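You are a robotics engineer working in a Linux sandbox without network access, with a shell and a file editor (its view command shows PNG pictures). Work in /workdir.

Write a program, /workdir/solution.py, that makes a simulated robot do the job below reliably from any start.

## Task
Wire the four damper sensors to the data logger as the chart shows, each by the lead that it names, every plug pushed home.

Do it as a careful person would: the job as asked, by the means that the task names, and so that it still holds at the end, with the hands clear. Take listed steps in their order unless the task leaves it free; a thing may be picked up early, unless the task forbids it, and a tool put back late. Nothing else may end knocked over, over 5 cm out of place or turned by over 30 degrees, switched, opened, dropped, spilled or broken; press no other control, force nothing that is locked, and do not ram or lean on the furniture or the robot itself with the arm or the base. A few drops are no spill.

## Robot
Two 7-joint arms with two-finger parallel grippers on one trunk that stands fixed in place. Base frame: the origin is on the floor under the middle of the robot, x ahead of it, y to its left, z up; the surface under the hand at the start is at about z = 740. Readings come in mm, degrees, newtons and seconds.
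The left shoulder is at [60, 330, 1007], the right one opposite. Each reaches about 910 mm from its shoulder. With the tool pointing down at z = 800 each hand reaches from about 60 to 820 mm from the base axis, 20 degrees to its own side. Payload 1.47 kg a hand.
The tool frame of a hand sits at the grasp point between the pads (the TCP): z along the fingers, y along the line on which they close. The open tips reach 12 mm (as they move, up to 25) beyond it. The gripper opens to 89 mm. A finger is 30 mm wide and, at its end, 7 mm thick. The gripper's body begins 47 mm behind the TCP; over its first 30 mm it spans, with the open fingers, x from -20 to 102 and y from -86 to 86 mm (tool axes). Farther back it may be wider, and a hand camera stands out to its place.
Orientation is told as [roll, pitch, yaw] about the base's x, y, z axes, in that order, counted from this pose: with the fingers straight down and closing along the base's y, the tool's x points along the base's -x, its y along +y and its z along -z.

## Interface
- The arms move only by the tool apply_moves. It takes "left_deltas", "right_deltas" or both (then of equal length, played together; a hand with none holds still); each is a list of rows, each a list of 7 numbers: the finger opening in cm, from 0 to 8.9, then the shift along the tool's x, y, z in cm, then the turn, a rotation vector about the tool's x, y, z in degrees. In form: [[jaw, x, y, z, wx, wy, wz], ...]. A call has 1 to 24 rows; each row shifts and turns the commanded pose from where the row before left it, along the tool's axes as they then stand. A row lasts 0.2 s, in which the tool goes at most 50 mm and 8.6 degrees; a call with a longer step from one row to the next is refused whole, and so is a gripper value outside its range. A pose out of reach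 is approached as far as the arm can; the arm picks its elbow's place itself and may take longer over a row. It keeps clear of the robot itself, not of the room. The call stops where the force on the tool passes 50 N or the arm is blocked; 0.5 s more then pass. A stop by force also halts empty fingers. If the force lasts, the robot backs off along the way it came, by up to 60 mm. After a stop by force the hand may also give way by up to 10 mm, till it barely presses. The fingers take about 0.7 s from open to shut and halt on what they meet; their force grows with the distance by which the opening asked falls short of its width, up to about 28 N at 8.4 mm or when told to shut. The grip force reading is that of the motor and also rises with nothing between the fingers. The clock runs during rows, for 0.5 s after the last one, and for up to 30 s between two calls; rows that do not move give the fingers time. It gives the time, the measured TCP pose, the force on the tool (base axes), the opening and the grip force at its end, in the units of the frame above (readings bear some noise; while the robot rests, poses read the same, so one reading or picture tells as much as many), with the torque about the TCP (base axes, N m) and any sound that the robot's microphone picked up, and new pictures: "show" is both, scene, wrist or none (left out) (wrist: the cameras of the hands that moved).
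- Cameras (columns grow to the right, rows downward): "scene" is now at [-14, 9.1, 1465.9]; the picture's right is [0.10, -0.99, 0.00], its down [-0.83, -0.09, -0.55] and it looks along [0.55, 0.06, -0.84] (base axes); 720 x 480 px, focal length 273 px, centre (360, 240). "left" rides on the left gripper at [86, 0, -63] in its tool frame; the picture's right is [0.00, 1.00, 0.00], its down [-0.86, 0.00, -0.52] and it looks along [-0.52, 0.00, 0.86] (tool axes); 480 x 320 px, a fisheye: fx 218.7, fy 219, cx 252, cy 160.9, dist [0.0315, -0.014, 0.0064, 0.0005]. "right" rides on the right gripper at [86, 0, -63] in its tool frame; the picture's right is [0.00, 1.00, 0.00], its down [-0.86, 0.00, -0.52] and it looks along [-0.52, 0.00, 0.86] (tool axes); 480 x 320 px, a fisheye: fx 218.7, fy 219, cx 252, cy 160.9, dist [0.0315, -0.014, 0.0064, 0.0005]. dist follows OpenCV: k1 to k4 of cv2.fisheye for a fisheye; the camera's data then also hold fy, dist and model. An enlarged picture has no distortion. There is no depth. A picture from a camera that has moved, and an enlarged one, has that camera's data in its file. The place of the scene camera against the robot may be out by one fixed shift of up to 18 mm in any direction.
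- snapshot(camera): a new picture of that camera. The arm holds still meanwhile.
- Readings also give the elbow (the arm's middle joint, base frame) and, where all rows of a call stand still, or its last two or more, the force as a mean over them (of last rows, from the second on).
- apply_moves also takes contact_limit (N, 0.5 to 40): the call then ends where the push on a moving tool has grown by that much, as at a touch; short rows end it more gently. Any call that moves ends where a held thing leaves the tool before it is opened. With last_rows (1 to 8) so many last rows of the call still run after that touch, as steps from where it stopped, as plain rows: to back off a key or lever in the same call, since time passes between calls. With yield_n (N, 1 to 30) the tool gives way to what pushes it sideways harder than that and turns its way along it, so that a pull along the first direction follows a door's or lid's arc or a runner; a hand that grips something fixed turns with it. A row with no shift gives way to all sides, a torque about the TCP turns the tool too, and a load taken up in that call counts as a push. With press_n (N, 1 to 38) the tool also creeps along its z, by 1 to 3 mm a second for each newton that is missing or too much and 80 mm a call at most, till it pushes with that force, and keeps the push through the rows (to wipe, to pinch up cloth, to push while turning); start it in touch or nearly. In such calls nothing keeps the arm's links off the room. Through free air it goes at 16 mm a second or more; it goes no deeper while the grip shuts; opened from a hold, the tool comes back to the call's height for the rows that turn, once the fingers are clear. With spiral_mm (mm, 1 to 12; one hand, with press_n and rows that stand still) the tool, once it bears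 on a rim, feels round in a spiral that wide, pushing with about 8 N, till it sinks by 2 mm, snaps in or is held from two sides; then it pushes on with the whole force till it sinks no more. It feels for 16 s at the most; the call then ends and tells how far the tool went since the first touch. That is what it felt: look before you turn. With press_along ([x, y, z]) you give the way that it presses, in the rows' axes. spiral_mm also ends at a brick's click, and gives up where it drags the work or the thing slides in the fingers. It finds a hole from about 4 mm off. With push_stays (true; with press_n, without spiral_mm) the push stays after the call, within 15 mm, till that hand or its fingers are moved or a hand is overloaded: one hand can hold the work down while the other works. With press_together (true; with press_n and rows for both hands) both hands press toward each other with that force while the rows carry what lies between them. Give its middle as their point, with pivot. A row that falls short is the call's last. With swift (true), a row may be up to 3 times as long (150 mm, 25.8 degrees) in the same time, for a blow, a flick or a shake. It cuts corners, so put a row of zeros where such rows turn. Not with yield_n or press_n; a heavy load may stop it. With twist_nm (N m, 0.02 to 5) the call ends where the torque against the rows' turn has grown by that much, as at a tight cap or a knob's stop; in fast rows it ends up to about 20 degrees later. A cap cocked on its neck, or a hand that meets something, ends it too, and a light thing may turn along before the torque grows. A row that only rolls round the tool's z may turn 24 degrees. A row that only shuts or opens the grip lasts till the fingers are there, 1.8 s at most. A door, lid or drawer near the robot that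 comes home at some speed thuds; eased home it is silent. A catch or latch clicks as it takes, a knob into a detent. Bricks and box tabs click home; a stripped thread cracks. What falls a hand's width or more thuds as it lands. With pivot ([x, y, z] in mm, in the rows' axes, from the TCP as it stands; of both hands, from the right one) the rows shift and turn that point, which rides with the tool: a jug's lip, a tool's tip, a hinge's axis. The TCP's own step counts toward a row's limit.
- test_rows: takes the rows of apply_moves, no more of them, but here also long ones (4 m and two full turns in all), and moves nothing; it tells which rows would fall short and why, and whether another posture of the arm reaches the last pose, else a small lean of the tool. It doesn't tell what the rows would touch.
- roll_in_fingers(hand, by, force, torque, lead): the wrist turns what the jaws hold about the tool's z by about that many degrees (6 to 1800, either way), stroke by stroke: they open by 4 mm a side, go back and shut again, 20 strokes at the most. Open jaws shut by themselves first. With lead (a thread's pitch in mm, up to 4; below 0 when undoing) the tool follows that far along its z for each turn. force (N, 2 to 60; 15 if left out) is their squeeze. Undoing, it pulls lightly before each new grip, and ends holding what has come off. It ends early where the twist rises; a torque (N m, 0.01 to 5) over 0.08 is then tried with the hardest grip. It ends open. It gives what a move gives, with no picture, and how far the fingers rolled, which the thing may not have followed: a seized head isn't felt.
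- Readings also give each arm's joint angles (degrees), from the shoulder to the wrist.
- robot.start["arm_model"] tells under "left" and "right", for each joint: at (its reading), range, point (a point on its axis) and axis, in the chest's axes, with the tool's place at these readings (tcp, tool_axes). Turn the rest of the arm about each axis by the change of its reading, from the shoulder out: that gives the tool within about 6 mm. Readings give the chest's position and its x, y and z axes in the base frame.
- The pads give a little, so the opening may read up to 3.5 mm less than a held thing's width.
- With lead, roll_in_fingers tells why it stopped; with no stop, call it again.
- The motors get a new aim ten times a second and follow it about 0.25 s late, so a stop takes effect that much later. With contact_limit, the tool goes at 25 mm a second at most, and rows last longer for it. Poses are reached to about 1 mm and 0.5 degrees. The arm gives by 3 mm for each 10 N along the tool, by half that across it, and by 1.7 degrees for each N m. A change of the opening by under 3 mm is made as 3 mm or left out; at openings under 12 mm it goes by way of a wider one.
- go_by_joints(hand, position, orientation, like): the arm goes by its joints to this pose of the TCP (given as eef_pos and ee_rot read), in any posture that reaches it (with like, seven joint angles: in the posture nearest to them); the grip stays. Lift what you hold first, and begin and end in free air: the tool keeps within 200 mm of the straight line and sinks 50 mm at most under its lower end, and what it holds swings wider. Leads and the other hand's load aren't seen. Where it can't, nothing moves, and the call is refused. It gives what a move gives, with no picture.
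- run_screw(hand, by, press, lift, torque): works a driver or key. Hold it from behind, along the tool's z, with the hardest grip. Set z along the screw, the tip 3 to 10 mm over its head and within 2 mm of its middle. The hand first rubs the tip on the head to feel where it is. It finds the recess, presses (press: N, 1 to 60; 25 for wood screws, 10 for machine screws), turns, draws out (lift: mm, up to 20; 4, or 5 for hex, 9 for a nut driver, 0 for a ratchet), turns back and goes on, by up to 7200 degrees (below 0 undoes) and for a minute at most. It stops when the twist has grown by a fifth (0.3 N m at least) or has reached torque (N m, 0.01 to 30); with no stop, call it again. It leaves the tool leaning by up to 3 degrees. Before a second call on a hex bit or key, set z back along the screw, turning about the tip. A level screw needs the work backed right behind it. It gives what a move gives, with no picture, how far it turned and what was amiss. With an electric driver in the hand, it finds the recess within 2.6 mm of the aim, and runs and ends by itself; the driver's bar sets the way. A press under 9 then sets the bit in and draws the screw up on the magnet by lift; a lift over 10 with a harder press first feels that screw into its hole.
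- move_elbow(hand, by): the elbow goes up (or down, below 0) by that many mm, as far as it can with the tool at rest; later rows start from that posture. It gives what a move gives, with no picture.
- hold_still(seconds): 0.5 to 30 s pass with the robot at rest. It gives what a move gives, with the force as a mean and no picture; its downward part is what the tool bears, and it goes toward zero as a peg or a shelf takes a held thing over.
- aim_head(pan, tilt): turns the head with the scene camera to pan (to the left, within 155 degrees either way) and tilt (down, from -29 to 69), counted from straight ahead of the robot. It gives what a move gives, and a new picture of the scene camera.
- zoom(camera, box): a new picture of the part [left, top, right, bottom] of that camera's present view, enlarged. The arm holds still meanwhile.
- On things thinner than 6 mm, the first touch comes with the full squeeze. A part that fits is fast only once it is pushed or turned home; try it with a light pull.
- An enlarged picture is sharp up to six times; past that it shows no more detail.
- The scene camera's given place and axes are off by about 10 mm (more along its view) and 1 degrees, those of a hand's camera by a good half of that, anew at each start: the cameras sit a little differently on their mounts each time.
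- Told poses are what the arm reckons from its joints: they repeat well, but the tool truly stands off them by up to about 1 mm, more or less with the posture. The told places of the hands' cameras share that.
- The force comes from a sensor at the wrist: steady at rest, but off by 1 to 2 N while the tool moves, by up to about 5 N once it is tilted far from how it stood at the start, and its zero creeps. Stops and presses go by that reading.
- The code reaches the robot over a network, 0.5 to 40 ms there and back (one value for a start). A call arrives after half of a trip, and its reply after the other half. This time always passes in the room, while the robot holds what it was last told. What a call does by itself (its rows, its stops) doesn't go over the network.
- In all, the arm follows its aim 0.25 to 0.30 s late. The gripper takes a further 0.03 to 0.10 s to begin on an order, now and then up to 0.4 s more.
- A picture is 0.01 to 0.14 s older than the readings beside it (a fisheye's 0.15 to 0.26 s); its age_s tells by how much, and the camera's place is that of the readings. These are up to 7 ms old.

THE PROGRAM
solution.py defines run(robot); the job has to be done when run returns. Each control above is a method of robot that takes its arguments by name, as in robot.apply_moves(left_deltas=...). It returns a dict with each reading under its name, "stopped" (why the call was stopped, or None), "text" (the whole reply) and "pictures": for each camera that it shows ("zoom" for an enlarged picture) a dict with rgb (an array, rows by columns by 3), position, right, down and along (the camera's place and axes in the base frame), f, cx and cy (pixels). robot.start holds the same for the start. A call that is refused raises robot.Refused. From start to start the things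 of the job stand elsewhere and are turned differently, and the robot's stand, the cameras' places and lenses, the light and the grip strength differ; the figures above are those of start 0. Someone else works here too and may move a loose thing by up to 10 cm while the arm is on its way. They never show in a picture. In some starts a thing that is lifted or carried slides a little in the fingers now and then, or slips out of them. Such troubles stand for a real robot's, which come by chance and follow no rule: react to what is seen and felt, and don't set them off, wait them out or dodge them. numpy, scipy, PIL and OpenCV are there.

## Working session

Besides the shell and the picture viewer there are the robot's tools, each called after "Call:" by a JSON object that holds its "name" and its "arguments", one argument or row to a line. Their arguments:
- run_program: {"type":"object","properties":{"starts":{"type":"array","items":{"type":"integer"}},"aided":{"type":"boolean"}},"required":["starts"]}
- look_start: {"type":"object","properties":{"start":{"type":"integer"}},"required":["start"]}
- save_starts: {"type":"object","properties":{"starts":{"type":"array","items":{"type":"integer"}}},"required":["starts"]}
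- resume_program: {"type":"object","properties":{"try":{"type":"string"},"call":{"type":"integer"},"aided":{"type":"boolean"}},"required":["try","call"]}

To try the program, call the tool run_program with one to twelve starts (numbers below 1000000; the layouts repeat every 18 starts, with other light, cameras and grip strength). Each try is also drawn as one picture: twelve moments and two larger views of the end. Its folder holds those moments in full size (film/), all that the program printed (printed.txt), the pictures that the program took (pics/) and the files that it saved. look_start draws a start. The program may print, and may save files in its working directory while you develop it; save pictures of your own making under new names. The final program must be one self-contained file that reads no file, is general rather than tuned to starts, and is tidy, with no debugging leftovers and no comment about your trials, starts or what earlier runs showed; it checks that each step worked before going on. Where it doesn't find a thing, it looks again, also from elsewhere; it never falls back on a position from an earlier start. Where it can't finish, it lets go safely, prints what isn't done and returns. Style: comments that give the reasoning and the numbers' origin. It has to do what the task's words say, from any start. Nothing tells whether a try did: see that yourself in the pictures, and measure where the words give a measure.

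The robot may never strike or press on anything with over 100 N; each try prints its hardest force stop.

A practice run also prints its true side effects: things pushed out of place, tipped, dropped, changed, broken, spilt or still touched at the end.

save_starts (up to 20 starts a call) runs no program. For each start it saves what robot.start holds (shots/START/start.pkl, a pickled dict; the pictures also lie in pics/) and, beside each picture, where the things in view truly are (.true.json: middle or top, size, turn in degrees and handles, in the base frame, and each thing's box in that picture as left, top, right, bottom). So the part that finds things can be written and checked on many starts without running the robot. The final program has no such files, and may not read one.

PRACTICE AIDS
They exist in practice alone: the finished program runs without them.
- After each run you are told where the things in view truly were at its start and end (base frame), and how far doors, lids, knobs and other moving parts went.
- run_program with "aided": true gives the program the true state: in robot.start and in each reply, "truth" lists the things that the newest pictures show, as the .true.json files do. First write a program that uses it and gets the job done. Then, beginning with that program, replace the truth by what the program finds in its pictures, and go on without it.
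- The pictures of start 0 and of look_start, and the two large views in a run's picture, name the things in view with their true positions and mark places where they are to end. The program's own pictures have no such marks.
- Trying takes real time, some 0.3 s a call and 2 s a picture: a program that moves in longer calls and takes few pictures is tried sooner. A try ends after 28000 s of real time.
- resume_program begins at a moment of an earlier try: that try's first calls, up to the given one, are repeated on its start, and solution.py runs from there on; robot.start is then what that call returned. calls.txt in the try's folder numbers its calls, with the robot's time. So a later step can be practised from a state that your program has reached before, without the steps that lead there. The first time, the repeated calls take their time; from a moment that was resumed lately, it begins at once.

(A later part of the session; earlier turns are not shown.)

```bash
cd /workdir && ls && wc -l src/* core.py && cat src/a_head.py src/b_rig.py
```

```text
ba1.py
build.sh
cal.py
core.py
ed.py
ev.sh
grasps.py
held.py
held2.py
held3.py
heldpics.py
inhand.py
lay.py
lib0.py
m.py
names.py
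old_e_job.py
old_solution_012.py
pics
runs
shots
solution.py
src
start0
surveys.py
sv
t1.py
t10.py
t11.py
t2.py
t3.py
t4.py
t5.py
t6.py
t7.py
t8.py
t9.py
tools.py
v
   212 src/a_head.py
   182 src/b_rig.py
   227 src/c_plug.py
   205 src/d_hand.py
   101 src/e_grasp.py
   508 src/f_job.py
  1435 core.py
  2870 total
"""Wire the four damper sensors to the data logger as the chart shows.

The scene camera finds the sockets, reads the chart and keeps track of the
plugs.  The plugs are then taken one at a time: a hand camera measures the
plug, the hand takes it from above by its square body, feels for the front of
the box with the pin, lines the pin up with the socket in one picture and
pushes it straight home.  Lengths are in mm, angles in degrees, forces in N,
and places are in the base frame unless a comment says otherwise.
"""
from itertools import product

import cv2
import numpy as np
from scipy import ndimage
from scipy.optimize import least_squares, linear_sum_assignment, minimize
from scipy.spatial.transform import Rotation

X, Y, Z = np.eye(3)
TABLE_Z = 740.0                     # given with the task

# The rig is one bolted unit with its sockets in a row that faces the robot.
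# Its sizes were measured in camera pictures and by touch.
SOCKET_Y = np.array([330, 230, 93, 31, -31, -93, -230, -330])      # from the logger's middle
SENSORS, CHANNELS = (0, 1, 6, 7), (2, 3, 4, 5)                     # indices into SOCKET_Y
SOCKET_Z = TABLE_Z + 45
SOCKET_RADIUS = 3.1
BOX_TOP = TABLE_Z + 88
BOX_DEPTH = 65
BENCH_FRONT = 275                   # from the boxes' fronts to the bench's near edge
BENCH_SIDE = 600                    # from the logger's middle to each end of the bench
TRAVEL_Z = TABLE_Z + 120            # of the TCP: the fingertips and a held plug then clear the boxes

# A plug along its axis, from its middle (measured in enlarged pictures): the
# black boot from -27 to -15, the coloured square body to 9, the metal collar
# to 17 and the pin to 27.
BODY_WIDTH = 15.0
BODY_MIDDLE = -3.0
PIN_TIP = 27.0
PIN_LENGTH = 10.0
CABLE_WIDTH = 4.3
LEAD_SPAN = 500.0                   # a straight lead's plugs are 540 apart

HUES = {"red": 0, "yellow": 48, "green": 140, "blue": 222}   # of the leads, in degrees

MOST_FAILURES = 10                  # tries for one socket, before it is given up


class Trouble(Exception):
    """A step did not work out; the text says which."""


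# A picture that shows something unforeseen may upset the arithmetic; that is a failed step too.
SETBACKS = (Trouble, ArithmeticError, LookupError, ValueError, cv2.error)


def unit(v):
    return v / np.linalg.norm(v)


def heading(yaw):
    return np.array([np.cos(np.radians(yaw)), np.sin(np.radians(yaw)), 0.0])


def turned(roll, pitch, yaw):
    return Rotation.from_euler("xyz", [roll, pitch, yaw], degrees=True).as_matrix()


def tool_axes(roll, pitch, yaw):
    """The tool's axes, as columns, for an orientation as the robot tells it."""
    return turned(roll, pitch, yaw) @ np.diag([-1.0, 1.0, -1.0])


def tool_angles(axes):
    return Rotation.from_matrix(axes @ np.diag([-1.0, 1.0, -1.0])).as_euler("xyz", degrees=True)


def ramp(value, low, high):
    return np.clip((value - low) / (high - low), 0, 1)


# ------------------------------------------------------------------ pictures

class View:
    """A picture and its camera, whose told place is corrected by `fix`.

    `fix` is a shift (mm) and a rotation vector (degrees) in the camera's
    mount, that is in the axes `mount`: the tool's for a hand camera.
    """

    def __init__(self, picture, fix=np.zeros(6), mount=np.eye(3)):
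        self.picture, self.mount, self.rgb = picture, mount, picture["rgb"]
        told = np.array([picture["right"], picture["down"], picture["along"]], float)
        self.axes = Rotation.from_rotvec(mount @ fix[3:], degrees=True).apply(told)
        self.eye = np.array(picture["position"], float) + mount @ fix[:3]
        self.focal = np.array([picture["f"], picture.get("fy", picture["f"])], float)
        self.centre = np.array([picture["cx"], picture["cy"]], float)

    def fixed(self, fix):
        return View(self.picture, fix, self.mount)

    @property
    def sight(self):
        """The way that the middle of the picture looks."""
        return np.append((np.array(self.rgb.shape[1::-1]) / 2 - self.centre) / self.focal, 1) @ self.axes

    def project(self, points):
        d = (np.asarray(points, float) - self.eye) @ self.axes.T
        if self.picture.get("model") == "fisheye":
            r = np.hypot(d[..., :1], d[..., 1:2]) + 1e-9
            angle = np.arctan2(r, d[..., 2:])
            bent = angle * np.polyval([*self.picture["dist"][::-1], 1], angle ** 2)
            return self.centre + self.focal * d[..., :2] * bent / r
        return self.centre + self.focal * d[..., :2] / d[..., 2:]

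    def slide_to(self, point, on_plane, normal=Z):
        """Where the line of sight through `point` meets a plane."""
        ray = point - self.eye
        return self.eye + ray * ((on_plane - self.eye) @ normal) / (ray @ normal)

    def box(self, point, half_width):
        """The zoom box that shows `half_width` mm to both sides of a point."""
        half = half_width * self.focal[0] / np.linalg.norm(point - self.eye)
        if self.picture.get("model") != "fisheye":
            half = half_width * self.focal[0] / ((point - self.eye) @ self.axes[2])
            half = np.array([half, half * self.rgb.shape[0] / self.rgb.shape[1]])
        size = np.array(self.rgb.shape[1::-1])
        half = np.minimum(half, size / 2)
        middle = np.clip(self.project(point), half, size - half)
        return [int(round(c)) for c in (*(middle - half), *(middle + half))]


def camera_fix(view, points, pixels, shift, turn):
    """The correction with which the view sees `points` at `pixels`.

    `shift` and `turn` are the errors that the task gives for that camera.
    """
    likely = np.repeat([shift, turn], 3)
    result = least_squares(lambda fix: np.append(2 * (view.fixed(fix).project(points) - pixels), fix / likely),
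                           np.zeros(6))
    if np.abs(result.fun).max() > 5:
        raise Trouble("a camera's picture does not agree with the known sizes")
    return result.x


def sheet(middle, right, down, half_width, half_height, step):
    """A grid of points on a plane, laid out like the pixels of a picture."""
    across = np.arange(-half_width, half_width + 1e-6, step)
    along = np.arange(-half_height, half_height + 1e-6, step)
    return middle + across[None, :, None] * right + along[:, None, None] * down


def flatten(views, points):
    """What the views show at a grid of points (0..1; black where none does)."""
    flat = np.zeros(points.shape, np.float32)
    best = np.zeros(points.shape[:2])
    for view in views:
        uv = view.project(points).astype(np.float32)
        inside = np.minimum(uv, np.array(view.rgb.shape[1::-1]) - uv).min(axis=2)
        part = cv2.remap(view.rgb, uv[..., 0] - 0.5, uv[..., 1] - 0.5, cv2.INTER_LINEAR,
                         borderMode=cv2.BORDER_REPLICATE)
        flat[inside > best] = part[inside > best] / 255
        best = np.maximum(best, inside)
    return flat


def to_hsv(rgb, blur=0.8):
    rgb = rgb.astype(np.float32) / (255 if rgb.dtype == np.uint8 else 1)
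    return cv2.split(cv2.cvtColor(cv2.GaussianBlur(rgb, (0, 0), blur), cv2.COLOR_RGB2HSV))


def colourness(hsv, colour, shaded=False):
    """How surely (0..1) each pixel has a lead's colour.

    Even with a sheen the leads are saturated by 0.45, the bench by 0.25 at most.
    Near black the grain alone gives saturation, so some chroma is needed too.
    The navy logger has the blue lead's hue, but its saturation and chroma add
    up to 0.7 or 0.8, those of the lead to over 1.  In the fingers' shade the lead
    is as dull as the logger, so where it is `shaded` such a blue counts by 0.6.
    """
    hue, saturation, value = hsv
    off = np.abs((hue - HUES[colour] + 180) % 360 - 180)
    chroma = saturation * value
    vivid = ramp(saturation, 0.27, 0.44)
    if colour == "blue":
        vivid = np.maximum(ramp(saturation + chroma, 0.82, 0.95), 0.6 * shaded * vivid)
    return ramp(off, 35, 22) * vivid * ramp(chroma, 0.04, 0.09)


def disc(size):
    return cv2.getStructuringElement(cv2.MORPH_ELLIPSE, (int(size) | 1,) * 2)


def socket_score(flat, step):
    """How much each pixel of a box's front looks like a socket's middle.

    A socket is a dark disc in a light rim, so the picture has to get lighter
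    outward all the way round; lettering fails in some directions.
    """
    grey = np.log(cv2.GaussianBlur(flat.mean(axis=2), (0, 0), 0.2 / step) + 0.03)

    def shifted(radius, angle):
        shift = np.float32([[1, 0, radius * np.cos(angle) / step], [0, 1, radius * np.sin(angle) / step]])
        return cv2.warpAffine(grey, shift, grey.shape[::-1], flags=cv2.INTER_LINEAR | cv2.WARP_INVERSE_MAP,
                              borderMode=cv2.BORDER_REPLICATE)

    rise = np.array([shifted(SOCKET_RADIUS + 0.35, a) - shifted(SOCKET_RADIUS - 0.7, a)
                     for a in np.linspace(0, 2 * np.pi, 16, endpoint=False)])
    return rise.mean(axis=0) - rise.std(axis=0)


def peak(score):
    return np.unravel_index(np.argmax(score), score.shape)


# ------------------------------------------------------- the rig and the chart

class Rig:
    """Where the rig stands, from its first and last socket."""

    def __init__(self, first, last):
        self.middle = (first + last) / 2
        self.left = unit(first - last)
        self.inward = np.cross(self.left, Z)            # the way the plugs go in
        self.yaw = np.degrees(np.arctan2(self.inward[1], self.inward[0]))
        self.sockets = self.middle + SOCKET_Y[:, None] * self.left

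    def depth(self, points):
        """How far points lie behind the boxes' fronts (below 0: before them)."""
        return (points - self.middle) @ self.inward

    def intrusion(self, points, plugged):
        """How far points reach into the rig, with plugs in the given sockets (below 0: how far they stay off)."""
        points = points[points[:, 2] < BOX_TOP + 1]
        across = self.across(points)
        # The last boxes end 31 mm past their sockets; the frame beyond them stands farther back.
        depth = self.depth(points) - 50 * (np.abs(across) > SOCKET_Y[0] + 45)
        # A plug sticks out of its socket by 44 mm.
        at_plug = (np.abs(across[:, None] - SOCKET_Y[list(plugged)]) < 22).any(axis=1) & (points[:, 2] < SOCKET_Z + 12)
        return (depth + 46 * at_plug).max(initial=-np.inf)

    def across(self, points):
        return (points - self.middle) @ self.left

    def on_bench(self, point):
        """Whether a plug can lie there: before the boxes or on them, and not half over an edge."""
        return 5 - BENCH_FRONT < self.depth(point) < BOX_DEPTH - 10 and abs(self.across(point)) < BENCH_SIDE - 10

    def floor_under(self, point):
        """The height of what a thing lies on: the bench, or the lid of a box."""
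        half_widths = np.where(np.isin(range(len(SOCKET_Y)), SENSORS), 31, 40)
        on_lid = 0 < self.depth(point) < BOX_DEPTH and np.any(np.abs((point - self.sockets) @ self.left) < half_widths)
        return BOX_TOP if on_lid and point[2] > BOX_TOP else TABLE_Z

    def seated(self, colour, socket):
        """A plug that is home in a socket."""
        return Plug(colour, self.sockets[socket] - (PIN_TIP - PIN_LENGTH) * self.inward, turned(0, 0, self.yaw))


def find_logger(view):
    """The rough middle of the logger's front: it is the largest navy patch over the bench."""
    points = sheet(np.array([550, 0, TABLE_Z + 60]), -Y, -X, 420, 260, 2)
    hue, saturation, _ = to_hsv(flatten([view], points), 1)
    navy = cv2.morphologyEx(np.uint8((np.abs(hue - 222) < 20) & (saturation > 0.4)), cv2.MORPH_OPEN, disc(9))
    count, labels, stats, _ = cv2.connectedComponentsWithStats(navy)
    if count < 2:
        raise Trouble("the logger is not in sight")
    middle, _, _ = cv2.minAreaRect(np.float32(points[labels == 1 + np.argmax(stats[1:, 4])][:, :2]))
    # The patch takes in the lid, so its middle lies some 28 mm behind the front.
    return np.array([middle[0] - 28, middle[1], SOCKET_Z])


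def find_sockets(views, guess):
    """All eight sockets, by laying their known spacing over the front of the rig."""
    step = 0.4
    points = sheet(guess, -Y, -Z, 390, 75, step)
    score = socket_score(flatten(views, points), step)
    # The cap lets no single socket, nor a round letter, outweigh the others.
    near = np.minimum(ndimage.maximum_filter(score, 11), 0.3)[::2, ::2]
    row, column = np.array(near.shape) // 2
    best = (-np.inf, None)
    for scale in np.arange(0.94, 1.07, 0.005):        # the camera's distance may be off by some %
        for slope in np.arange(-0.09, 0.091, 0.005):
            offsets = np.round(np.outer(-SOCKET_Y * scale, [slope, 1]) / (2 * step)).astype(int)
            total = sum(np.roll(near, -o[0], axis=0)[:, column + o[1] - 40:column + o[1] + 41] for o in offsets)
            i, j = peak(total)
            if total[i, j] > best[0]:
                best = (total[i, j], 2 * (offsets + [i, column + j - 40]))
    found = {}
    for k, (i, j) in enumerate(best[1]):
        window = np.s_[max(i - 8, 0):i + 9, max(j - 8, 0):j + 9]
        if score[window].size and score[window].max() > 0.12:
            found[k] = views[0].slide_to(points[window][peak(score[window])], guess)
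    if len(found) < 6:
        raise Trouble("the sockets are not in sight")
    # A straight row through those found also places any that a lead hides.
    line = np.polyfit(SOCKET_Y[list(found)], np.array(list(found.values())), 1)
    return SOCKET_Y[:, None] * line[0] + line[1]


def find_socket(view, guesses, inward, reach):
    """The best socket within `reach` of a guess, on the upright plane through that guess, or None."""
    step, best = 0.2, (0.15, None)          # a socket scores 0.4 to 1, anything else under 0.1
    for guess in guesses:
        points = sheet(guess, np.cross(inward, Z), -Z, reach + 5, reach + 5, step)
        score = socket_score(flatten([view], points), step)
        score[np.linalg.norm(points - guess, axis=2) > reach] = 0
        if score.max() > best[0]:
            best = (score.max(), points[peak(score)])
    self_score[0] = best[0]  #DBG
    return best[1]
self_score = [0]  #DBG


def ink_of(flat, stroke):
    """Dark lettering (0..1) on a light ground; strokes are under `stroke` pixels wide."""
    grey = flat.max(axis=2)            # the brightest channel, so a coloured lead is no ink
    ground = cv2.morphologyEx(grey, cv2.MORPH_CLOSE, disc(stroke))
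    return np.where(ground > 0.7 * np.percentile(ground, 90), 1 - grey / (ground + 1e-3), 0).astype(np.float32)


def chart_bar(hsv, colour):
    """The two ends of a colour's bar on the chart: a long line with a thick block at each end."""
    count, labels, stats, _ = cv2.connectedComponentsWithStats(np.uint8(colourness(hsv, colour) > 0.5))
    for k in 1 + np.argsort(-stats[1:, cv2.CC_STAT_WIDTH]):
        left, _, length, height, _ = stats[k]
        if length < 60 or height > 0.4 * length:
            continue
        bar = labels[:, left:left + length] == k
        thickness, block = bar.sum(axis=0), length // 16
        shaft = np.percentile(thickness[4 * block:-4 * block], 90)
        if min(thickness[block], thickness[-block]) > 1.7 * shaft:
            rows, columns = np.nonzero(bar)
            line = np.polyfit(columns, rows, 1)
            return [(left + column, np.polyval(line, column)) for column in (-0.5, length - 0.5)]
    raise Trouble("the chart is not in sight")


def cut_word(ink):
    """The letters in a window, without the bits of frame that reach in from its edges."""
    _, labels = cv2.connectedComponents(np.uint8(ink > 0.4))
    edge = np.concatenate([[0], labels[0], labels[-1], labels[:, 0], labels[:, -1]])
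    letters = cv2.morphologyEx(np.uint8(~np.isin(labels, edge)), cv2.MORPH_OPEN, disc(3))
    left, top, width, height = cv2.boundingRect(letters)
    return ink[top:top + max(height, 1), left:left + max(width, 1)]


def chart_rows(view):
    """{colour: (sensor word, channel word)}, the words being pictures of their ink."""
    hsv = to_hsv(view.rgb)
    bars = sorted(((chart_bar(hsv, colour), colour) for colour in HUES), key=lambda bar: bar[0][0][1])
    # Seen straight on, with bars 400 pixels long and 140 apart, the frames of
    # the words are 100 high, and 225 wide on the left and 150 on the right.
    seen = np.float32([end for ends, _ in bars for end in ends])
    straight = np.float32([(column, 70 + 140 * row) for row in range(len(bars)) for column in (250, 650)])
    square, _ = cv2.findHomography(seen, straight)
    if square is None or np.abs(cv2.perspectiveTransform(seen[None], square) - straight).max() > 10:
        raise Trouble("the chart's rows are not in line")
    ink = ink_of(cv2.warpPerspective(view.rgb, square, (830, 140 * len(bars))) / 255, 25)
    return {colour: [cut_word(ink[140 * row + 30:140 * row + 110, left:right])
                     for left, right in ((26, 244), (656, 800))] for row, (_, colour) in enumerate(bars)}


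def likeness(word, label):
    """The best correlation of a word with a label (0.4 mm a pixel), at any size of print."""
    def at(width, height):
        sized = cv2.copyMakeBorder(cv2.resize(word, (width, height), interpolation=cv2.INTER_AREA),
                                   3, 3, 6, 6, cv2.BORDER_CONSTANT)
        return cv2.matchTemplate(label, cv2.GaussianBlur(sized, (0, 0), 1), cv2.TM_CCOEFF_NORMED).max()

    _, width, height = max((at(w, h), w, h) for w in range(66, 125, 4) for h in range(14, 35, 4))
    return max(at(w, h) for w in range(width - 3, width + 4) for h in range(height - 2, height + 3))


def read_chart(chart, views, sockets):
    """{colour: (sensor socket, channel socket)}.

    The chart and the labels share one typeface, so the chart's words are
    matched with the labels as pictures.  Each socket has a label 27 mm over
    it and another on the lid; the better one counts, as a lead may cover one.
    """
    rows = chart_rows(chart)
    labels = [[ink_of(flatten(views, points), 13) for points in
               (sheet(socket + 27 * Z, -Y, -Z, 29, 11, 0.4),
                sheet(socket + (BOX_TOP - SOCKET_Z) * Z + 24 * X, -Y, -X, 29, 19, 0.4))] for socket in sockets]
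    wiring = {colour: [] for colour in rows}
    for side, group in enumerate((SENSORS, CHANNELS)):
        fit = np.array([[max(likeness(rows[colour][side], label) for label in labels[k]) for k in group]
                        for colour in rows])
        _, chosen = linear_sum_assignment(fit, maximize=True)
        if np.sum(chosen == fit.argmax(axis=1)) < 3 or np.median(fit.max(axis=1)) < 0.7:
            raise Trouble("the chart's words do not match the labels")
        for colour, k in zip(rows, chosen):
            wiring[colour].append(group[k])
    return wiring
```

```bash
cd /workdir && cat src/c_plug.py
```

```text
# --------------------------------------------------------------------- plugs

def arc(s, radius, half_angle, count):
    """Points on a circle round a plug's axis, to both sides of its top."""
    angles = np.radians(np.linspace(-half_angle, half_angle, count))
    return np.column_stack([np.full(count, s), radius * np.sin(angles), radius * np.cos(angles)])


def square(s, half_width, half_height):
    return np.array([(s, a * half_width, b * half_height) for a in (-1, 1) for b in (-1, 1)])


# The convex parts of a plug, each with what it looks like.  The body's edges are bevelled by 2.5 mm.
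PLUG_PARTS = [(look, np.vstack(sections)) for look, *sections in (
    ("coloured", arc(-32, CABLE_WIDTH / 2, 180, 21), arc(-27, CABLE_WIDTH / 2, 180, 21)),
    ("black", arc(-27, 3.0, 180, 21), arc(-15, 4.9, 180, 21)),
    ("coloured", square(-15, 5, 5), *(square(s, *size) for s in (-12.5, 6.5) for size in ((7.5, 5), (5, 7.5))),
     square(9, 5, 5)),
    ("metal", arc(9, 6.5, 180, 21), arc(17, 6.5, 180, 21)))]

# The sharp edges that a hand's camera sees of the plug in its fingers.
PLUG_EDGES = [arc(-27, CABLE_WIDTH / 2, 70, 5), arc(-15, 4.9, 80, 9), arc(9.3, 6.5, 28, 7), arc(17, 6.5, 70, 7),
              *(np.linspace((s, -4.5, z), (s, 4.5, z), 7) for s, z in ((-15, 5), (-12.5, 7.5), (6.5, 7.5))),
              *(np.linspace(first, last, count) * [1, side, 1] for side in (-1, 1) for first, last, count in (
                  ((-27, 3, 0), (-15, 4.9, 0), 7), ((-15, 5, 5), (-12.5, 5, 7.5), 3), ((-15, 5, -5), (-12.5, 7.5, -5), 3),
                  ((-12.5, 7.5, 5), (6.5, 7.5, 5), 7), ((-12.5, 5, 7.5), (6.5, 5, 7.5), 7), ((6.5, 5, 7.5), (6.5, 7.5, 5), 4)))]


class Plug:
    """A plug's pose: its middle, and its axes (x toward the pin, z up) as columns."""

    def __init__(self, colour, middle, axes):
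        self.colour, self.middle, self.axes = colour, middle, axes

    def at(self, s):
        return self.middle + s * self.axes[:, 0]

    def placed(self, points):
        return self.middle + points @ self.axes.T

    @property
    def yaw(self):
        return np.degrees(np.arctan2(self.axes[1, 0], self.axes[0, 0]))

    @property
    def pitch(self):
        """Positive when the pin points down."""
        return -np.degrees(np.arcsin(self.axes[2, 0]))

    def moved(self, change):
        """Shifted and turned about its body's middle, along its own axes."""
        axes = self.axes @ turned(*change[3:])
        return Plug(self.colour, self.at(BODY_MIDDLE) + self.axes @ change[:3] - BODY_MIDDLE * axes[:, 0], axes)


class Outline:
    """Tells how well a plug in a given pose covers its colours in one view."""

    LOOKS = ("coloured", "black", "metal")

    def __init__(self, view, plug, margin, shaded=False):
        self.view = view
        scale = view.focal[0] / ((plug.middle - view.eye) @ view.axes[2])     # pixels a mm
        ends = view.project([plug.at(-32), plug.at(17)])
        reach = (margin + BODY_WIDTH / 2) * scale
        size = np.array(view.rgb.shape[1::-1])
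        self.corner = np.clip(ends.min(axis=0) - reach, 0, size - 2).astype(int)
        right, bottom = np.clip(ends.max(axis=0) + reach, self.corner + 2, size).astype(int)
        self.enlarged = int(np.ceil(3.5 / scale))       # the outline is drawn to 0.3 mm or better
        hsv = to_hsv(cv2.resize(view.rgb[self.corner[1]:bottom, self.corner[0]:right], None,
                                fx=self.enlarged, fy=self.enlarged))
        coloured = colourness(hsv, plug.colour, shaded)
        # Another lead may lie over the plug, so its colour counts neither for nor against.
        self.foreign = np.max([colourness(hsv, colour) for colour in HUES if colour != plug.colour], axis=0)
        black = ramp(hsv[2], 0.34, 0.22) * (1 - coloured)
        self.gains = [gain * (1 - self.foreign) for gain in (2 * coloured - 1, black - 0.5 - coloured / 2, -coloured / 2)]
        self.area = max(cv2.countNonZero(self.draw(plug)[0]), 300 * (scale * self.enlarged) ** 2)

    def draw(self, plug):
        """A mask for each look; the parts nearer to the camera are drawn over the others."""
        canvas = np.zeros(self.foreign.shape, np.uint8)
        eye = (self.view.eye - plug.middle) @ plug.axes[:, 0]
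        for look, points in sorted(PLUG_PARTS, key=lambda part: -abs(min(max(eye, part[1][0, 0]), part[1][-1, 0]) - eye)):
            uv = (self.view.project(plug.placed(points)) - self.corner) * self.enlarged - 0.5
            cv2.fillConvexPoly(canvas, cv2.convexHull(np.int32(16 * uv + 0.5)), 1 + self.LOOKS.index(look), shift=4)
        return [cv2.compare(canvas, 1 + k, cv2.CMP_EQ) for k in range(len(self.LOOKS))]

    def match(self, plug):
        """About 1 for a plug that is seen whole, 0 or less for none."""
        return sum(cv2.mean(gain, mask)[0] * cv2.countNonZero(mask)
                   for gain, mask in zip(self.gains, self.draw(plug))) / self.area

    def covered(self, plug):
        """The share of the plug that other leads hide."""
        return cv2.mean(self.foreign, np.max(self.draw(plug), axis=0))[0]


def descend(cost, start, stride, most=200):
    """A simplex search over the six numbers of a pose."""
    return minimize(cost, start, method="Nelder-Mead", options=dict(
        initial_simplex=start + stride * np.vstack([np.zeros(6), np.eye(6)]), xatol=0.02, fatol=2e-4, maxfev=most))


def fit_plug(views, plug, spread, strides=(0.6, 0.25, 0.1), shaded=False):
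    """The pose that matches the views' colours best, and how well.

    `spread` tells how far the true pose may be from `plug`: along its x, y
    and z and about them.  A slight pull toward `plug` settles what the
    pictures leave open.
    """
    spread = np.array(spread, float)
    outlines = [Outline(view, plug, 6 + 1.5 * spread[:3].max(), shaded) for view in views]

    def cost(change):
        moved = plug.moved(change * spread)
        return 0.002 * change @ change - np.mean([outline.match(moved) for outline in outlines])

    change = np.zeros(6)
    for stride in strides:                  # the simplex is renewed, as it stalls in long valleys
        result = descend(cost, change, stride)
        change = result.x
    return plug.moved(change * spread), -result.fun


def fit_edges(view, plug):
    """Lay a held plug's edges on those in the picture.

    The pads and the collar mirror the body's colour, which misleads the fit by
    colours by up to 4 degrees, 2 mm at the pin's tip; the edges stay true.
    """
    middles = np.vstack([(edge[1:] + edge[:-1]) / 2 for edge in PLUG_EDGES])
    ways = np.vstack([np.diff(edge, axis=0) for edge in PLUG_EDGES])
    spread = np.array([1, 0.4, 1, 3, 3, 1])
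    for blur, starts in ((3, np.vstack([np.zeros(6), np.eye(6)[3:5], -np.eye(6)[3:5]])), (1.5, [np.zeros(6)])):
        picture = np.sqrt(cv2.GaussianBlur(np.float32(view.rgb) / 255, (0, 0), blur))   # the root lifts the shade
        slopes = [cv2.Sobel(picture, cv2.CV_32F, *way) * blur / 8 for way in ((1, 0), (0, 1))]
        along = view.project(plug.placed(middles + ways)) - view.project(plug.placed(middles))
        normals = along[:, ::-1] * [1, -1] / np.linalg.norm(along, axis=1, keepdims=True)

        def cost(change):
            uv = np.float32(view.project(plug.moved(change * spread).placed(middles)) - 0.5)[None]
            step = sum(cv2.remap(slope, uv, None, cv2.INTER_LINEAR)[0] * normals[:, k:k + 1]
                       for k, slope in enumerate(slopes))
            return 0.0003 * change @ change - np.mean(np.sqrt(np.linalg.norm(step, axis=1)))

        best = min((descend(cost, start, blur / 6, 400) for start in starts), key=lambda result: result.fun)
        plug = plug.moved(best.x * spread)
    return plug


class Plan:
    """The leads as seen straight from above, on a level at which plugs lie."""

    def __init__(self, views, middle, half_width, half_length, step):
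        self.views, self.step = views, step
        self.points = sheet(middle, -Y, -X, half_width, half_length, step)
        hsv = to_hsv(flatten(views, self.points))
        self.masks = {colour: np.uint8(colourness(hsv, colour) > 0.5) for colour in HUES}
        self.leads = np.max(list(self.masks.values()), axis=0)

    def view_of(self, place):
        return max(self.views, key=lambda view: unit(place - view.eye) @ unit(view.sight))

    def bodies(self, colour):
        """Places where a colour is as thick as a plug's body, and no wider."""
        mask = self.masks[colour]
        # Another lead may lie over the body, and a highlight may bleach its middle.
        whole = cv2.morphologyEx(mask, cv2.MORPH_CLOSE, disc(7 / self.step))
        whole = whole | cv2.dilate(mask, disc(9 / self.step)) * (self.leads > mask)
        whole = ndimage.binary_fill_holes(whole & self.leads) & (cv2.dilate(mask, disc(11 / self.step)) > 0)
        radius = cv2.distanceTransform(np.uint8(whole), cv2.DIST_L2, 5) * self.step
        share = cv2.blur(np.float32(mask), (int(13 / self.step),) * 2)
        # A plug fills a tenth of the 80 mm round it; the yellow floor and the blue frame fill more.
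        crowded = ndimage.uniform_filter(np.float32(mask), int(80 / self.step), mode="constant") > 0.24
        count, labels, stats, _ = cv2.connectedComponentsWithStats(np.uint8((radius > 5) & (share > 0.45)))
        return [np.average(self.points[labels == k], axis=0, weights=radius[labels == k] - 4.9)
                for k in range(1, count) if stats[k, 2:4].max() * self.step < 36 and not crowded[labels == k].any()]

    def plugs(self, rig, colours=HUES):
        """The loose plugs in sight, best match first."""
        found = []
        for colour in colours:
            for place in self.bodies(colour):
                view = self.view_of(place)
                in_front = view.slide_to(place, rig.middle) + (PIN_TIP - PIN_LENGTH - BODY_MIDDLE) * rig.inward
                if np.linalg.norm(rig.sockets - in_front, axis=1).min() < 9:
                    continue                # this one is in a socket
                on_lid = view.slide_to(place, (BOX_TOP + BODY_WIDTH / 2) * Z)
                if rig.floor_under(on_lid) == BOX_TOP:
                    place = on_lid
                if not rig.on_bench(place):
                    continue
                around = [Plug(colour, place - BODY_MIDDLE * heading(yaw), turned(0, 0, yaw))
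                          for yaw in range(0, 360, 15)]
                outline = Outline(view, around[0], 35)
                found.append(fit_plug([view], max(around, key=outline.match), (3, 3, 1, 3, 3, 10), [0.6]))
        print("      seen", [(p.colour[0], round(float(m), 2)) for p, m in found])  #DBG
        return [plug for plug, match in sorted(found, key=lambda pair: -pair[1]) if match > 0.45]


def finger_corners(views):
    """The outer corners of the two fingertips, in like views against different backgrounds.

    Only the fingers are dark in all of them, whatever leads and shadows lie behind.
    """
    value = np.max([to_hsv(view.rgb)[2] / np.percentile(view.rgb, 75) for view in views], axis=0)
    value = value[:int(0.8 * len(value))]       # lower down the gripper's body may show
    middle = value.shape[1] // 2
    level = (np.percentile(value, 5) + np.median(value)) / 2
    count, labels, stats, centres = cv2.connectedComponentsWithStats(
        cv2.morphologyEx(np.uint8(value < level), cv2.MORPH_OPEN, disc(5)))
    corners = []
    for side in (-1, 1):
        fingers = [k for k in range(1, count) if side * (centres[k, 0] - middle) > 0 and k in labels[-1]]
        if not fingers or stats[fingers, cv2.CC_STAT_HEIGHT].max() < 50:
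            raise Trouble("a finger is not in sight")
        finger = labels == max(fingers, key=lambda k: stats[k, cv2.CC_STAT_HEIGHT])
        top = np.argmax(finger.any(axis=1))
        # The outer edge is straight for 9 mm (45 pixels) and the end for 4.5 mm (25 pixels).
        rows = np.arange(top + 6, top + 30)
        edge = np.polyfit(rows, [np.flatnonzero(finger[row])[-(side > 0)] + (side > 0) for row in rows], 1)
        columns = int(np.polyval(edge, top)) - side * np.arange(5, 17)
        row = np.argmax(finger[:, columns], axis=0).mean()
        corners.append((np.polyval(edge, row - 0.5), row))
    return np.array(corners)
```

```bash
cd /workdir && cat src/d_hand.py src/e_grasp.py
```

```text
# --------------------------------------------------------------------- hands

TIP = 25.0                  # the fingertips reach this far past the TCP at the openings used here
FINGER_HALF_WIDTH, FINGER_THICKNESS = 15.0, 7.0                   # given with the task
# At an opening of 60 the tips' outer corners toward the camera (tool axes, as measured).
SPREAD_JAW, SPREAD_CORNER = 60.0, np.array([15.0, 38.0, 20.8])
WIDE_JAW = 26.0             # leaves 5 mm to each side of a plug
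NARROW_JAW = 19.5           # leaves too little for a cable to get between a finger and the plug
PARKED_JOINTS = [20.0, -63.0, -25.0, 143.0, -22.0, 97.0, -129.0]  # as read with the elbow up and outward


class Link:
    """The robot and its latest readings."""

    def __init__(self, robot):
        self.robot, self.now = robot, robot.start

    def call(self, control, **arguments):
        try:
            reply = getattr(self.robot, control)(**arguments)
        except self.robot.Refused as refusal:
            raise Trouble(f"{control} was refused: {refusal}")
        if "left_eef_pos" in reply:
            self.now = reply
        if reply.get("stopped") and "as much as was asked" not in reply["stopped"]: print("      STOP", control, reply["stopped"][:110])  #DBG
        self.truth = reply.get("truth") or getattr(self, "truth", [])  #DBG
        self.count = getattr(self, "count", 0) + 1  #DBG
        return reply

    def zoom(self, camera, box):
        return self.call("zoom", camera=camera, box=box)["pictures"]["zoom"]


class Hand:
    """One arm with its gripper and camera.  A pose is a position and (roll, pitch, yaw)."""

    def __init__(self, link, side):
        self.link, self.side = link, side
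        self.outward = 1 if side == "left" else -1
        self.jaw = float(np.clip(self.read("gripper_width"), 0, 89))
        self.fix = np.zeros(6)
        self.load = None                # the plug last taken, in the tool's axes
        self.grasp = None               # the way it was taken
        self.zero = np.zeros(3)         # of the force sensor, which creeps
        picture = link.call("snapshot", camera=side)["pictures"][side]
        self.lens = dict(picture, position=(picture["position"] - self.position) @ self.axes,
                         **{way: picture[way] @ self.axes for way in ("right", "down", "along")})

    def read(self, name):
        return np.array(self.link.now[f"{self.side}_{name}"], float)

    @property
    def position(self):
        return self.read("eef_pos")

    @property
    def axes(self):
        return tool_axes(*self.read("ee_rot"))

    @property
    def angles(self):
        roll, pitch, yaw = self.read("ee_rot")
        return np.array([roll, pitch, self.unwound(yaw)])

    def unwound(self, yaw):
        """A yaw in the wrist's range: its last joint ends a little inward of straight ahead."""
        return self.outward * ((self.outward * yaw + 45) % 360 - 45)

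    @property
    def force(self):
        return self.read("contact_force") - self.zero

    def tare(self):
        self.zero = self.read("contact_force")

    @property
    def holding(self):
        return self.jaw == 0 and self.read("gripper_width") > BODY_WIDTH - 3

    @property
    def plug(self):
        """Where the held plug is now."""
        return Plug(self.load.colour, self.position + self.axes @ self.load.middle, self.axes @ self.load.axes)

    @plug.setter
    def plug(self, plug):
        self.load = Plug(plug.colour, (plug.middle - self.position) @ self.axes, self.axes.T @ plug.axes)

    def for_tip(self, place, angles):
        """The pose that brings the held plug's tip to a place."""
        return place - tool_axes(*angles) @ self.load.at(PIN_TIP), angles

    @property
    def camera(self):
        """The hand camera as it stands now, to aim a zoom with."""
        return View(dict(self.lens, position=self.position + self.axes @ self.lens["position"],
                         **{way: self.axes @ self.lens[way] for way in ("right", "down", "along")}),
                    self.fix, self.axes)

    def look(self, point, half_width):
        return View(self.link.zoom(self.side, self.camera.box(point, half_width)), self.fix, self.axes)

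    def row(self, shift=(0, 0, 0), turn=(0, 0, 0)):
        return [float(value) for value in (self.jaw / 10, *np.divide(shift, 10), *turn)]

    def rows(self, poses, pace, turn_pace=8, start=None):
        """Rows along straight lines through the poses, of at most `pace` mm each."""
        rows, (position, angles) = [], start or (self.position, self.angles)
        for goal, (roll, pitch, yaw) in poses:
            way, turn = goal - position, np.array([roll, pitch, self.unwound(yaw)]) - angles
            count = int(np.ceil(max(np.linalg.norm(way) / pace, np.linalg.norm(turn) / turn_pace, 1)))
            for k in range(count):
                before, after = (tool_axes(*(angles + turn * j / count)) for j in (k, k + 1))
                rows.append(self.row(way / count @ before, Rotation.from_matrix(before.T @ after).as_rotvec(degrees=True)))
            position, angles = goal, angles + turn
        return rows

    def play(self, rows, **options):
        for first in range(0, len(rows), 24):
            reply = self.link.call("apply_moves", **{f"{self.side}_deltas": rows[first:first + 24]}, **options)
            if reply["stopped"]:
                break
        return reply

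    def reaches(self, *poses):
        reply = self.link.call("test_rows", **{f"{self.side}_deltas": self.rows(poses, 300, 45)[:24]})
        if "every row is in reach" not in reply["text"]: print("      reach", self.side, reply["text"][:200])  #DBG
        return "every row is in reach" in reply["text"]

    def approach(self, *poses, pace=45):
        """Through free air, as far as the arm reaches.  A still row lets it come to rest before a picture."""
        reply = self.play(self.rows(poses, pace) + [self.row()])
        if reply["stopped"]:
            raise Trouble(f"the {self.side} hand was stopped: {reply['stopped']}")

    def move(self, *poses, pace=45, within=3.0):
        """Through free air, and all the way to the last pose."""
        for _ in range(2):
            self.approach(*poses, pace=pace)
            poses = poses[-1:]
            goal, angles = poses[0]
            miss = np.linalg.norm(self.position - goal)
            twist = Rotation.from_matrix(self.axes.T @ tool_axes(*angles)).magnitude()
            if miss < within and twist < np.radians(2):
                return
            if miss > 2: print("      miss %.1f twist %.1f" % (miss, np.degrees(twist)))  #DBG
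        if miss > max(within, 4) or twist > np.radians(4):
            raise Trouble(f"the {self.side} hand does not reach {goal.round()}")

    def feel(self, *poses, pace=4.0, limit=3.0):
        """Slowly through the poses; tells whether something was met.

        3 N is the least that stands clear of the force sensor's error in motion.
        """
        return bool(self.play(self.rows(poses, pace), contact_limit=limit)["stopped"])

    def shift(self, way):
        """A step from the commanded pose, which under load is not the measured one."""
        count = int(np.ceil(max(np.linalg.norm(way) / 8, 1)))
        self.play([self.row(way / count @ self.axes)] * count)

    def grip(self, jaw):
        """Drive the fingers to an opening, and tell where they halt."""
        self.jaw = jaw
        self.play([self.row()])
        return float(self.read("gripper_width"))

    def rise(self, height=TRAVEL_Z):
        """The pose straight up from here, if the hand is lower than that."""
        return [(np.append(self.position[:2], height), self.angles)] * int(self.position[2] < height - 10)

    def park(self):
        """High and to the side, where the scene camera sees past the arm."""
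        place, angles = np.array([250.0, 420 * self.outward, TABLE_Z + 310]), [0.0, 0.0, 45.0 * self.outward]
        self.approach(*self.rise(), (place, angles))
        # With its elbow inward the arm hides a third of the bench, and the wrist's range is another.
        if np.abs(self.read("joint angles") - PARKED_JOINTS).max() > 25:
            print("      reposture", self.side, self.read("joint angles"), self.position)  #DBG
            if self.position[2] < place[2] - 80:
                raise Trouble(f"the {self.side} hand does not rise")
            self.link.call("go_by_joints", hand=self.side, position=place.tolist(), orientation=angles, like=PARKED_JOINTS)

    def calibrate(self, places):
        """Correct the camera's told place, off by some 6 mm, by where it sees the fingertips."""
        self.jaw, self.fix, box, views = SPREAD_JAW, np.zeros(6), None, []
        for place in places:
            self.move((place, (0, 0, 0)))
            corner = SPREAD_CORNER + (self.read("gripper_width") - SPREAD_JAW) / 2 * Y
            corners = self.position + np.array([corner * [1, -1, 1], corner]) @ self.axes.T
            box = box or self.camera.box(corners.mean(axis=0), 52)
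            views.append(View(self.link.zoom(self.side, box), self.fix, self.axes))
        self.fix = camera_fix(views[-1], corners, finger_corners(views), 6, 0.6)
        print("   ", self.side, "fix", self.fix.round(2))  #DBG


def gripper_outline(jaw):
    """Corners of the gripper's lowest 100 mm in the tool's axes, measured from its silhouette."""
    levels = ((FINGER_HALF_WIDTH, jaw / 2 + FINGER_THICKNESS, TIP),      # tips
              (FINGER_HALF_WIDTH, jaw / 2 + 14, TIP - 9),                # fingers
              (FINGER_HALF_WIDTH, jaw / 2 + 14, TIP - 45),               # their joints
              (20, jaw / 2 + 51, TIP - 70))                              # linkage
    points = [(a * x, b * y, z) for x, y, z in levels for a in (-1, 1) for b in (-1, 0, 1)]
    return np.array(points + [(102, y, TIP - 72) for y in (-30, 30)])   # the camera's bracket


# -------------------------------------------------------------------- grasps

GRIP_DEPTH = TIP - 6        # of a plug's axis in the tool: the tips then end 1.5 mm over the bench
GRIP_S = -7.0               # along the plug; when it is home, the fingers stand 9 mm off the box
LEAN = 12                   # the most that still brings the tips past the axis of a plug on the bench
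LEAST_X = 260               # nearer to the trunk the wrist does not bend enough to point straight down


class Grasp:
    """A way of taking a plug from above, with its pin pointing away from the camera.

    The fingers stand `s` along the plug, open by `jaw`, and end `gap` over
    the floor.  They may lean sideways, and stand askew by `twist`, as they
    square the plug when they shut.  With a `sweep` (along and across the
    plug) they come down that far off, and brush other leads aside on their
    way in.
    """

    def __init__(self, plug, floor, s=GRIP_S, jaw=WIDE_JAW, lean=0, twist=0, gap=1.4, sweep=(0, 0)):
        self.plug, self.s, self.jaw, self.sweep = plug, s, jaw + 0.55 * abs(twist), sweep
        # Slopes under 5 degrees and heights under 2.5 mm are within the error of measuring.
        self.angles = (lean, np.clip(plug.pitch, -30, 30) * (abs(plug.pitch) > 5), plug.yaw + twist)
        self.axes = tool_axes(*self.angles)
        self.centre, down = plug.at(s), self.axes[:, 2]
        if plug.middle[2] < floor + BODY_WIDTH / 2 + 2.5:
            self.centre[2] = floor + BODY_WIDTH / 2
        outline = gripper_outline(self.jaw) @ self.axes.T
        lowest = outline[:, 2].min()
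        depth = GRIP_DEPTH - 3              # deeper where the floor allows it, as a height may be 3 mm out
        too_low = floor + gap - (self.centre[2] - depth * down[2] + lowest)
        self.position = self.centre - (depth + max(too_low, 0)) * down
        self.path = [self.position]
        if sweep[1]:                        # just over the plug's top, and so under the middle of a cable on it
            self.path.insert(0, self.position + (self.centre[2] + BODY_WIDTH / 2 + 1.2 - self.position[2] - lowest) * Z)
        if any(sweep):
            self.path.insert(0, self.path[0] + sweep[0] * heading(plug.yaw) + sweep[1] * heading(plug.yaw + 90))
        self.outline = np.vstack([place + outline for place in self.path])

    @property
    def kind(self):
        return tuple(np.sign(self.sweep))

    @property
    def poses(self):
        """From above the leads down to the plug."""
        first = self.path[0] + (TIP - 6 + self.centre[2] + 55 - self.path[0][2]) * -self.axes[:, 2]
        return [(place, self.angles) for place in (first, *self.path)]

    def bite(self, position):
        """How far the tips reach past the plug's axis, with the tool at a position."""
        return (position - self.centre) @ self.axes[:, 2] + TIP

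    def obstruction(self, obstacles):
        """The weight of the obstacles under or between the fingertips, where these come down."""
        along, across, weight = obstacles.T
        return weight[(np.abs(along - self.s - self.sweep[0]) < FINGER_HALF_WIDTH + 3)
                      & (np.abs(across - self.sweep[1]) < self.jaw / 2 + FINGER_THICKNESS + 0.5)].sum()


def obstacles_round(plug, plan, plugs):
    """Rows of (along, across, weight) for what lies round a plug.

    The weight is an area in mm2, scaled by how likely the thing stands in the
    way: the tips stay over a cable beside the plug or press it down, but one
    that crosses the plug would be gripped with it.
    """
    ways = np.column_stack([heading(plug.yaw), heading(plug.yaw + 90)])
    rows = []
    for colour, mask in plan.masks.items():
        flat = (plan.points[mask > 0] - plug.middle) @ ways
        flat = flat[(np.abs(flat) < 75).all(axis=1) & ((colour != plug.colour) | (np.abs(flat[:, 1]) > 13))]
        crossing = np.sum((np.abs(flat - [BODY_MIDDLE, 0]) < [17, 4]).all(axis=1)) * plan.step ** 2 > 10
        weight = 1 if crossing else 0.05
        rows.append(np.column_stack([flat, np.full(len(flat), weight * plan.step ** 2)]))
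    for other in plugs:
        if other.colour != plug.colour or np.linalg.norm(other.middle - plug.middle) > 12:
            body = other.placed(np.array([(s, y, 0) for s in range(-22, 25, 4) for y in (-6, 0, 6) if s < 17 or not y]))
            rows.append(np.column_stack([(body - plug.middle) @ ways, np.full(len(body), 40)]))
    return np.vstack(rows)


def grasps_for(plug, floor, obstacles, twist, failed):
    """All ways of taking a plug, the most promising first; `failed` are the kinds that did not work."""
    sweeps = [(0, 0), *((along, 0) for along in (20, 30, 40, 50)),
              *((0, side * across) for side in (-1, 1) for across in (20, 28, 36))]
    options = []
    for (s, lean, jaw, sweep) in product((GRIP_S, -11, -4), (0, LEAN, -LEAN), (WIDE_JAW, NARROW_JAW), sweeps):
        grasp = Grasp(plug, floor, s, jaw, lean, twist, sweep=sweep)
        if any(sweep) or grasp.obstruction(obstacles) > 0.3:        # the tips then stay over cables on the bench
            grasp = Grasp(plug, floor, s, jaw, lean, twist, CABLE_WIDTH + 0.9, sweep)
        bite = grasp.bite(grasp.position)
        # Each departure from the plain grasp has its price, in mm2 of obstacles.
        cost = (grasp.obstruction(obstacles) + (20 + 0.3 * np.abs(sweep).sum()) * any(sweep)
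                + 40 * failed.count(grasp.kind) + 3 * (s != GRIP_S) + 2 * (jaw != WIDE_JAW) + abs(lean)
                + 4 * max(6 - bite, 0))
        if bite > -2:
            options.append((cost, grasp))
        grasp.cost = cost  #DBG
    return [grasp for _, grasp in sorted(options, key=lambda option: option[0])]
```

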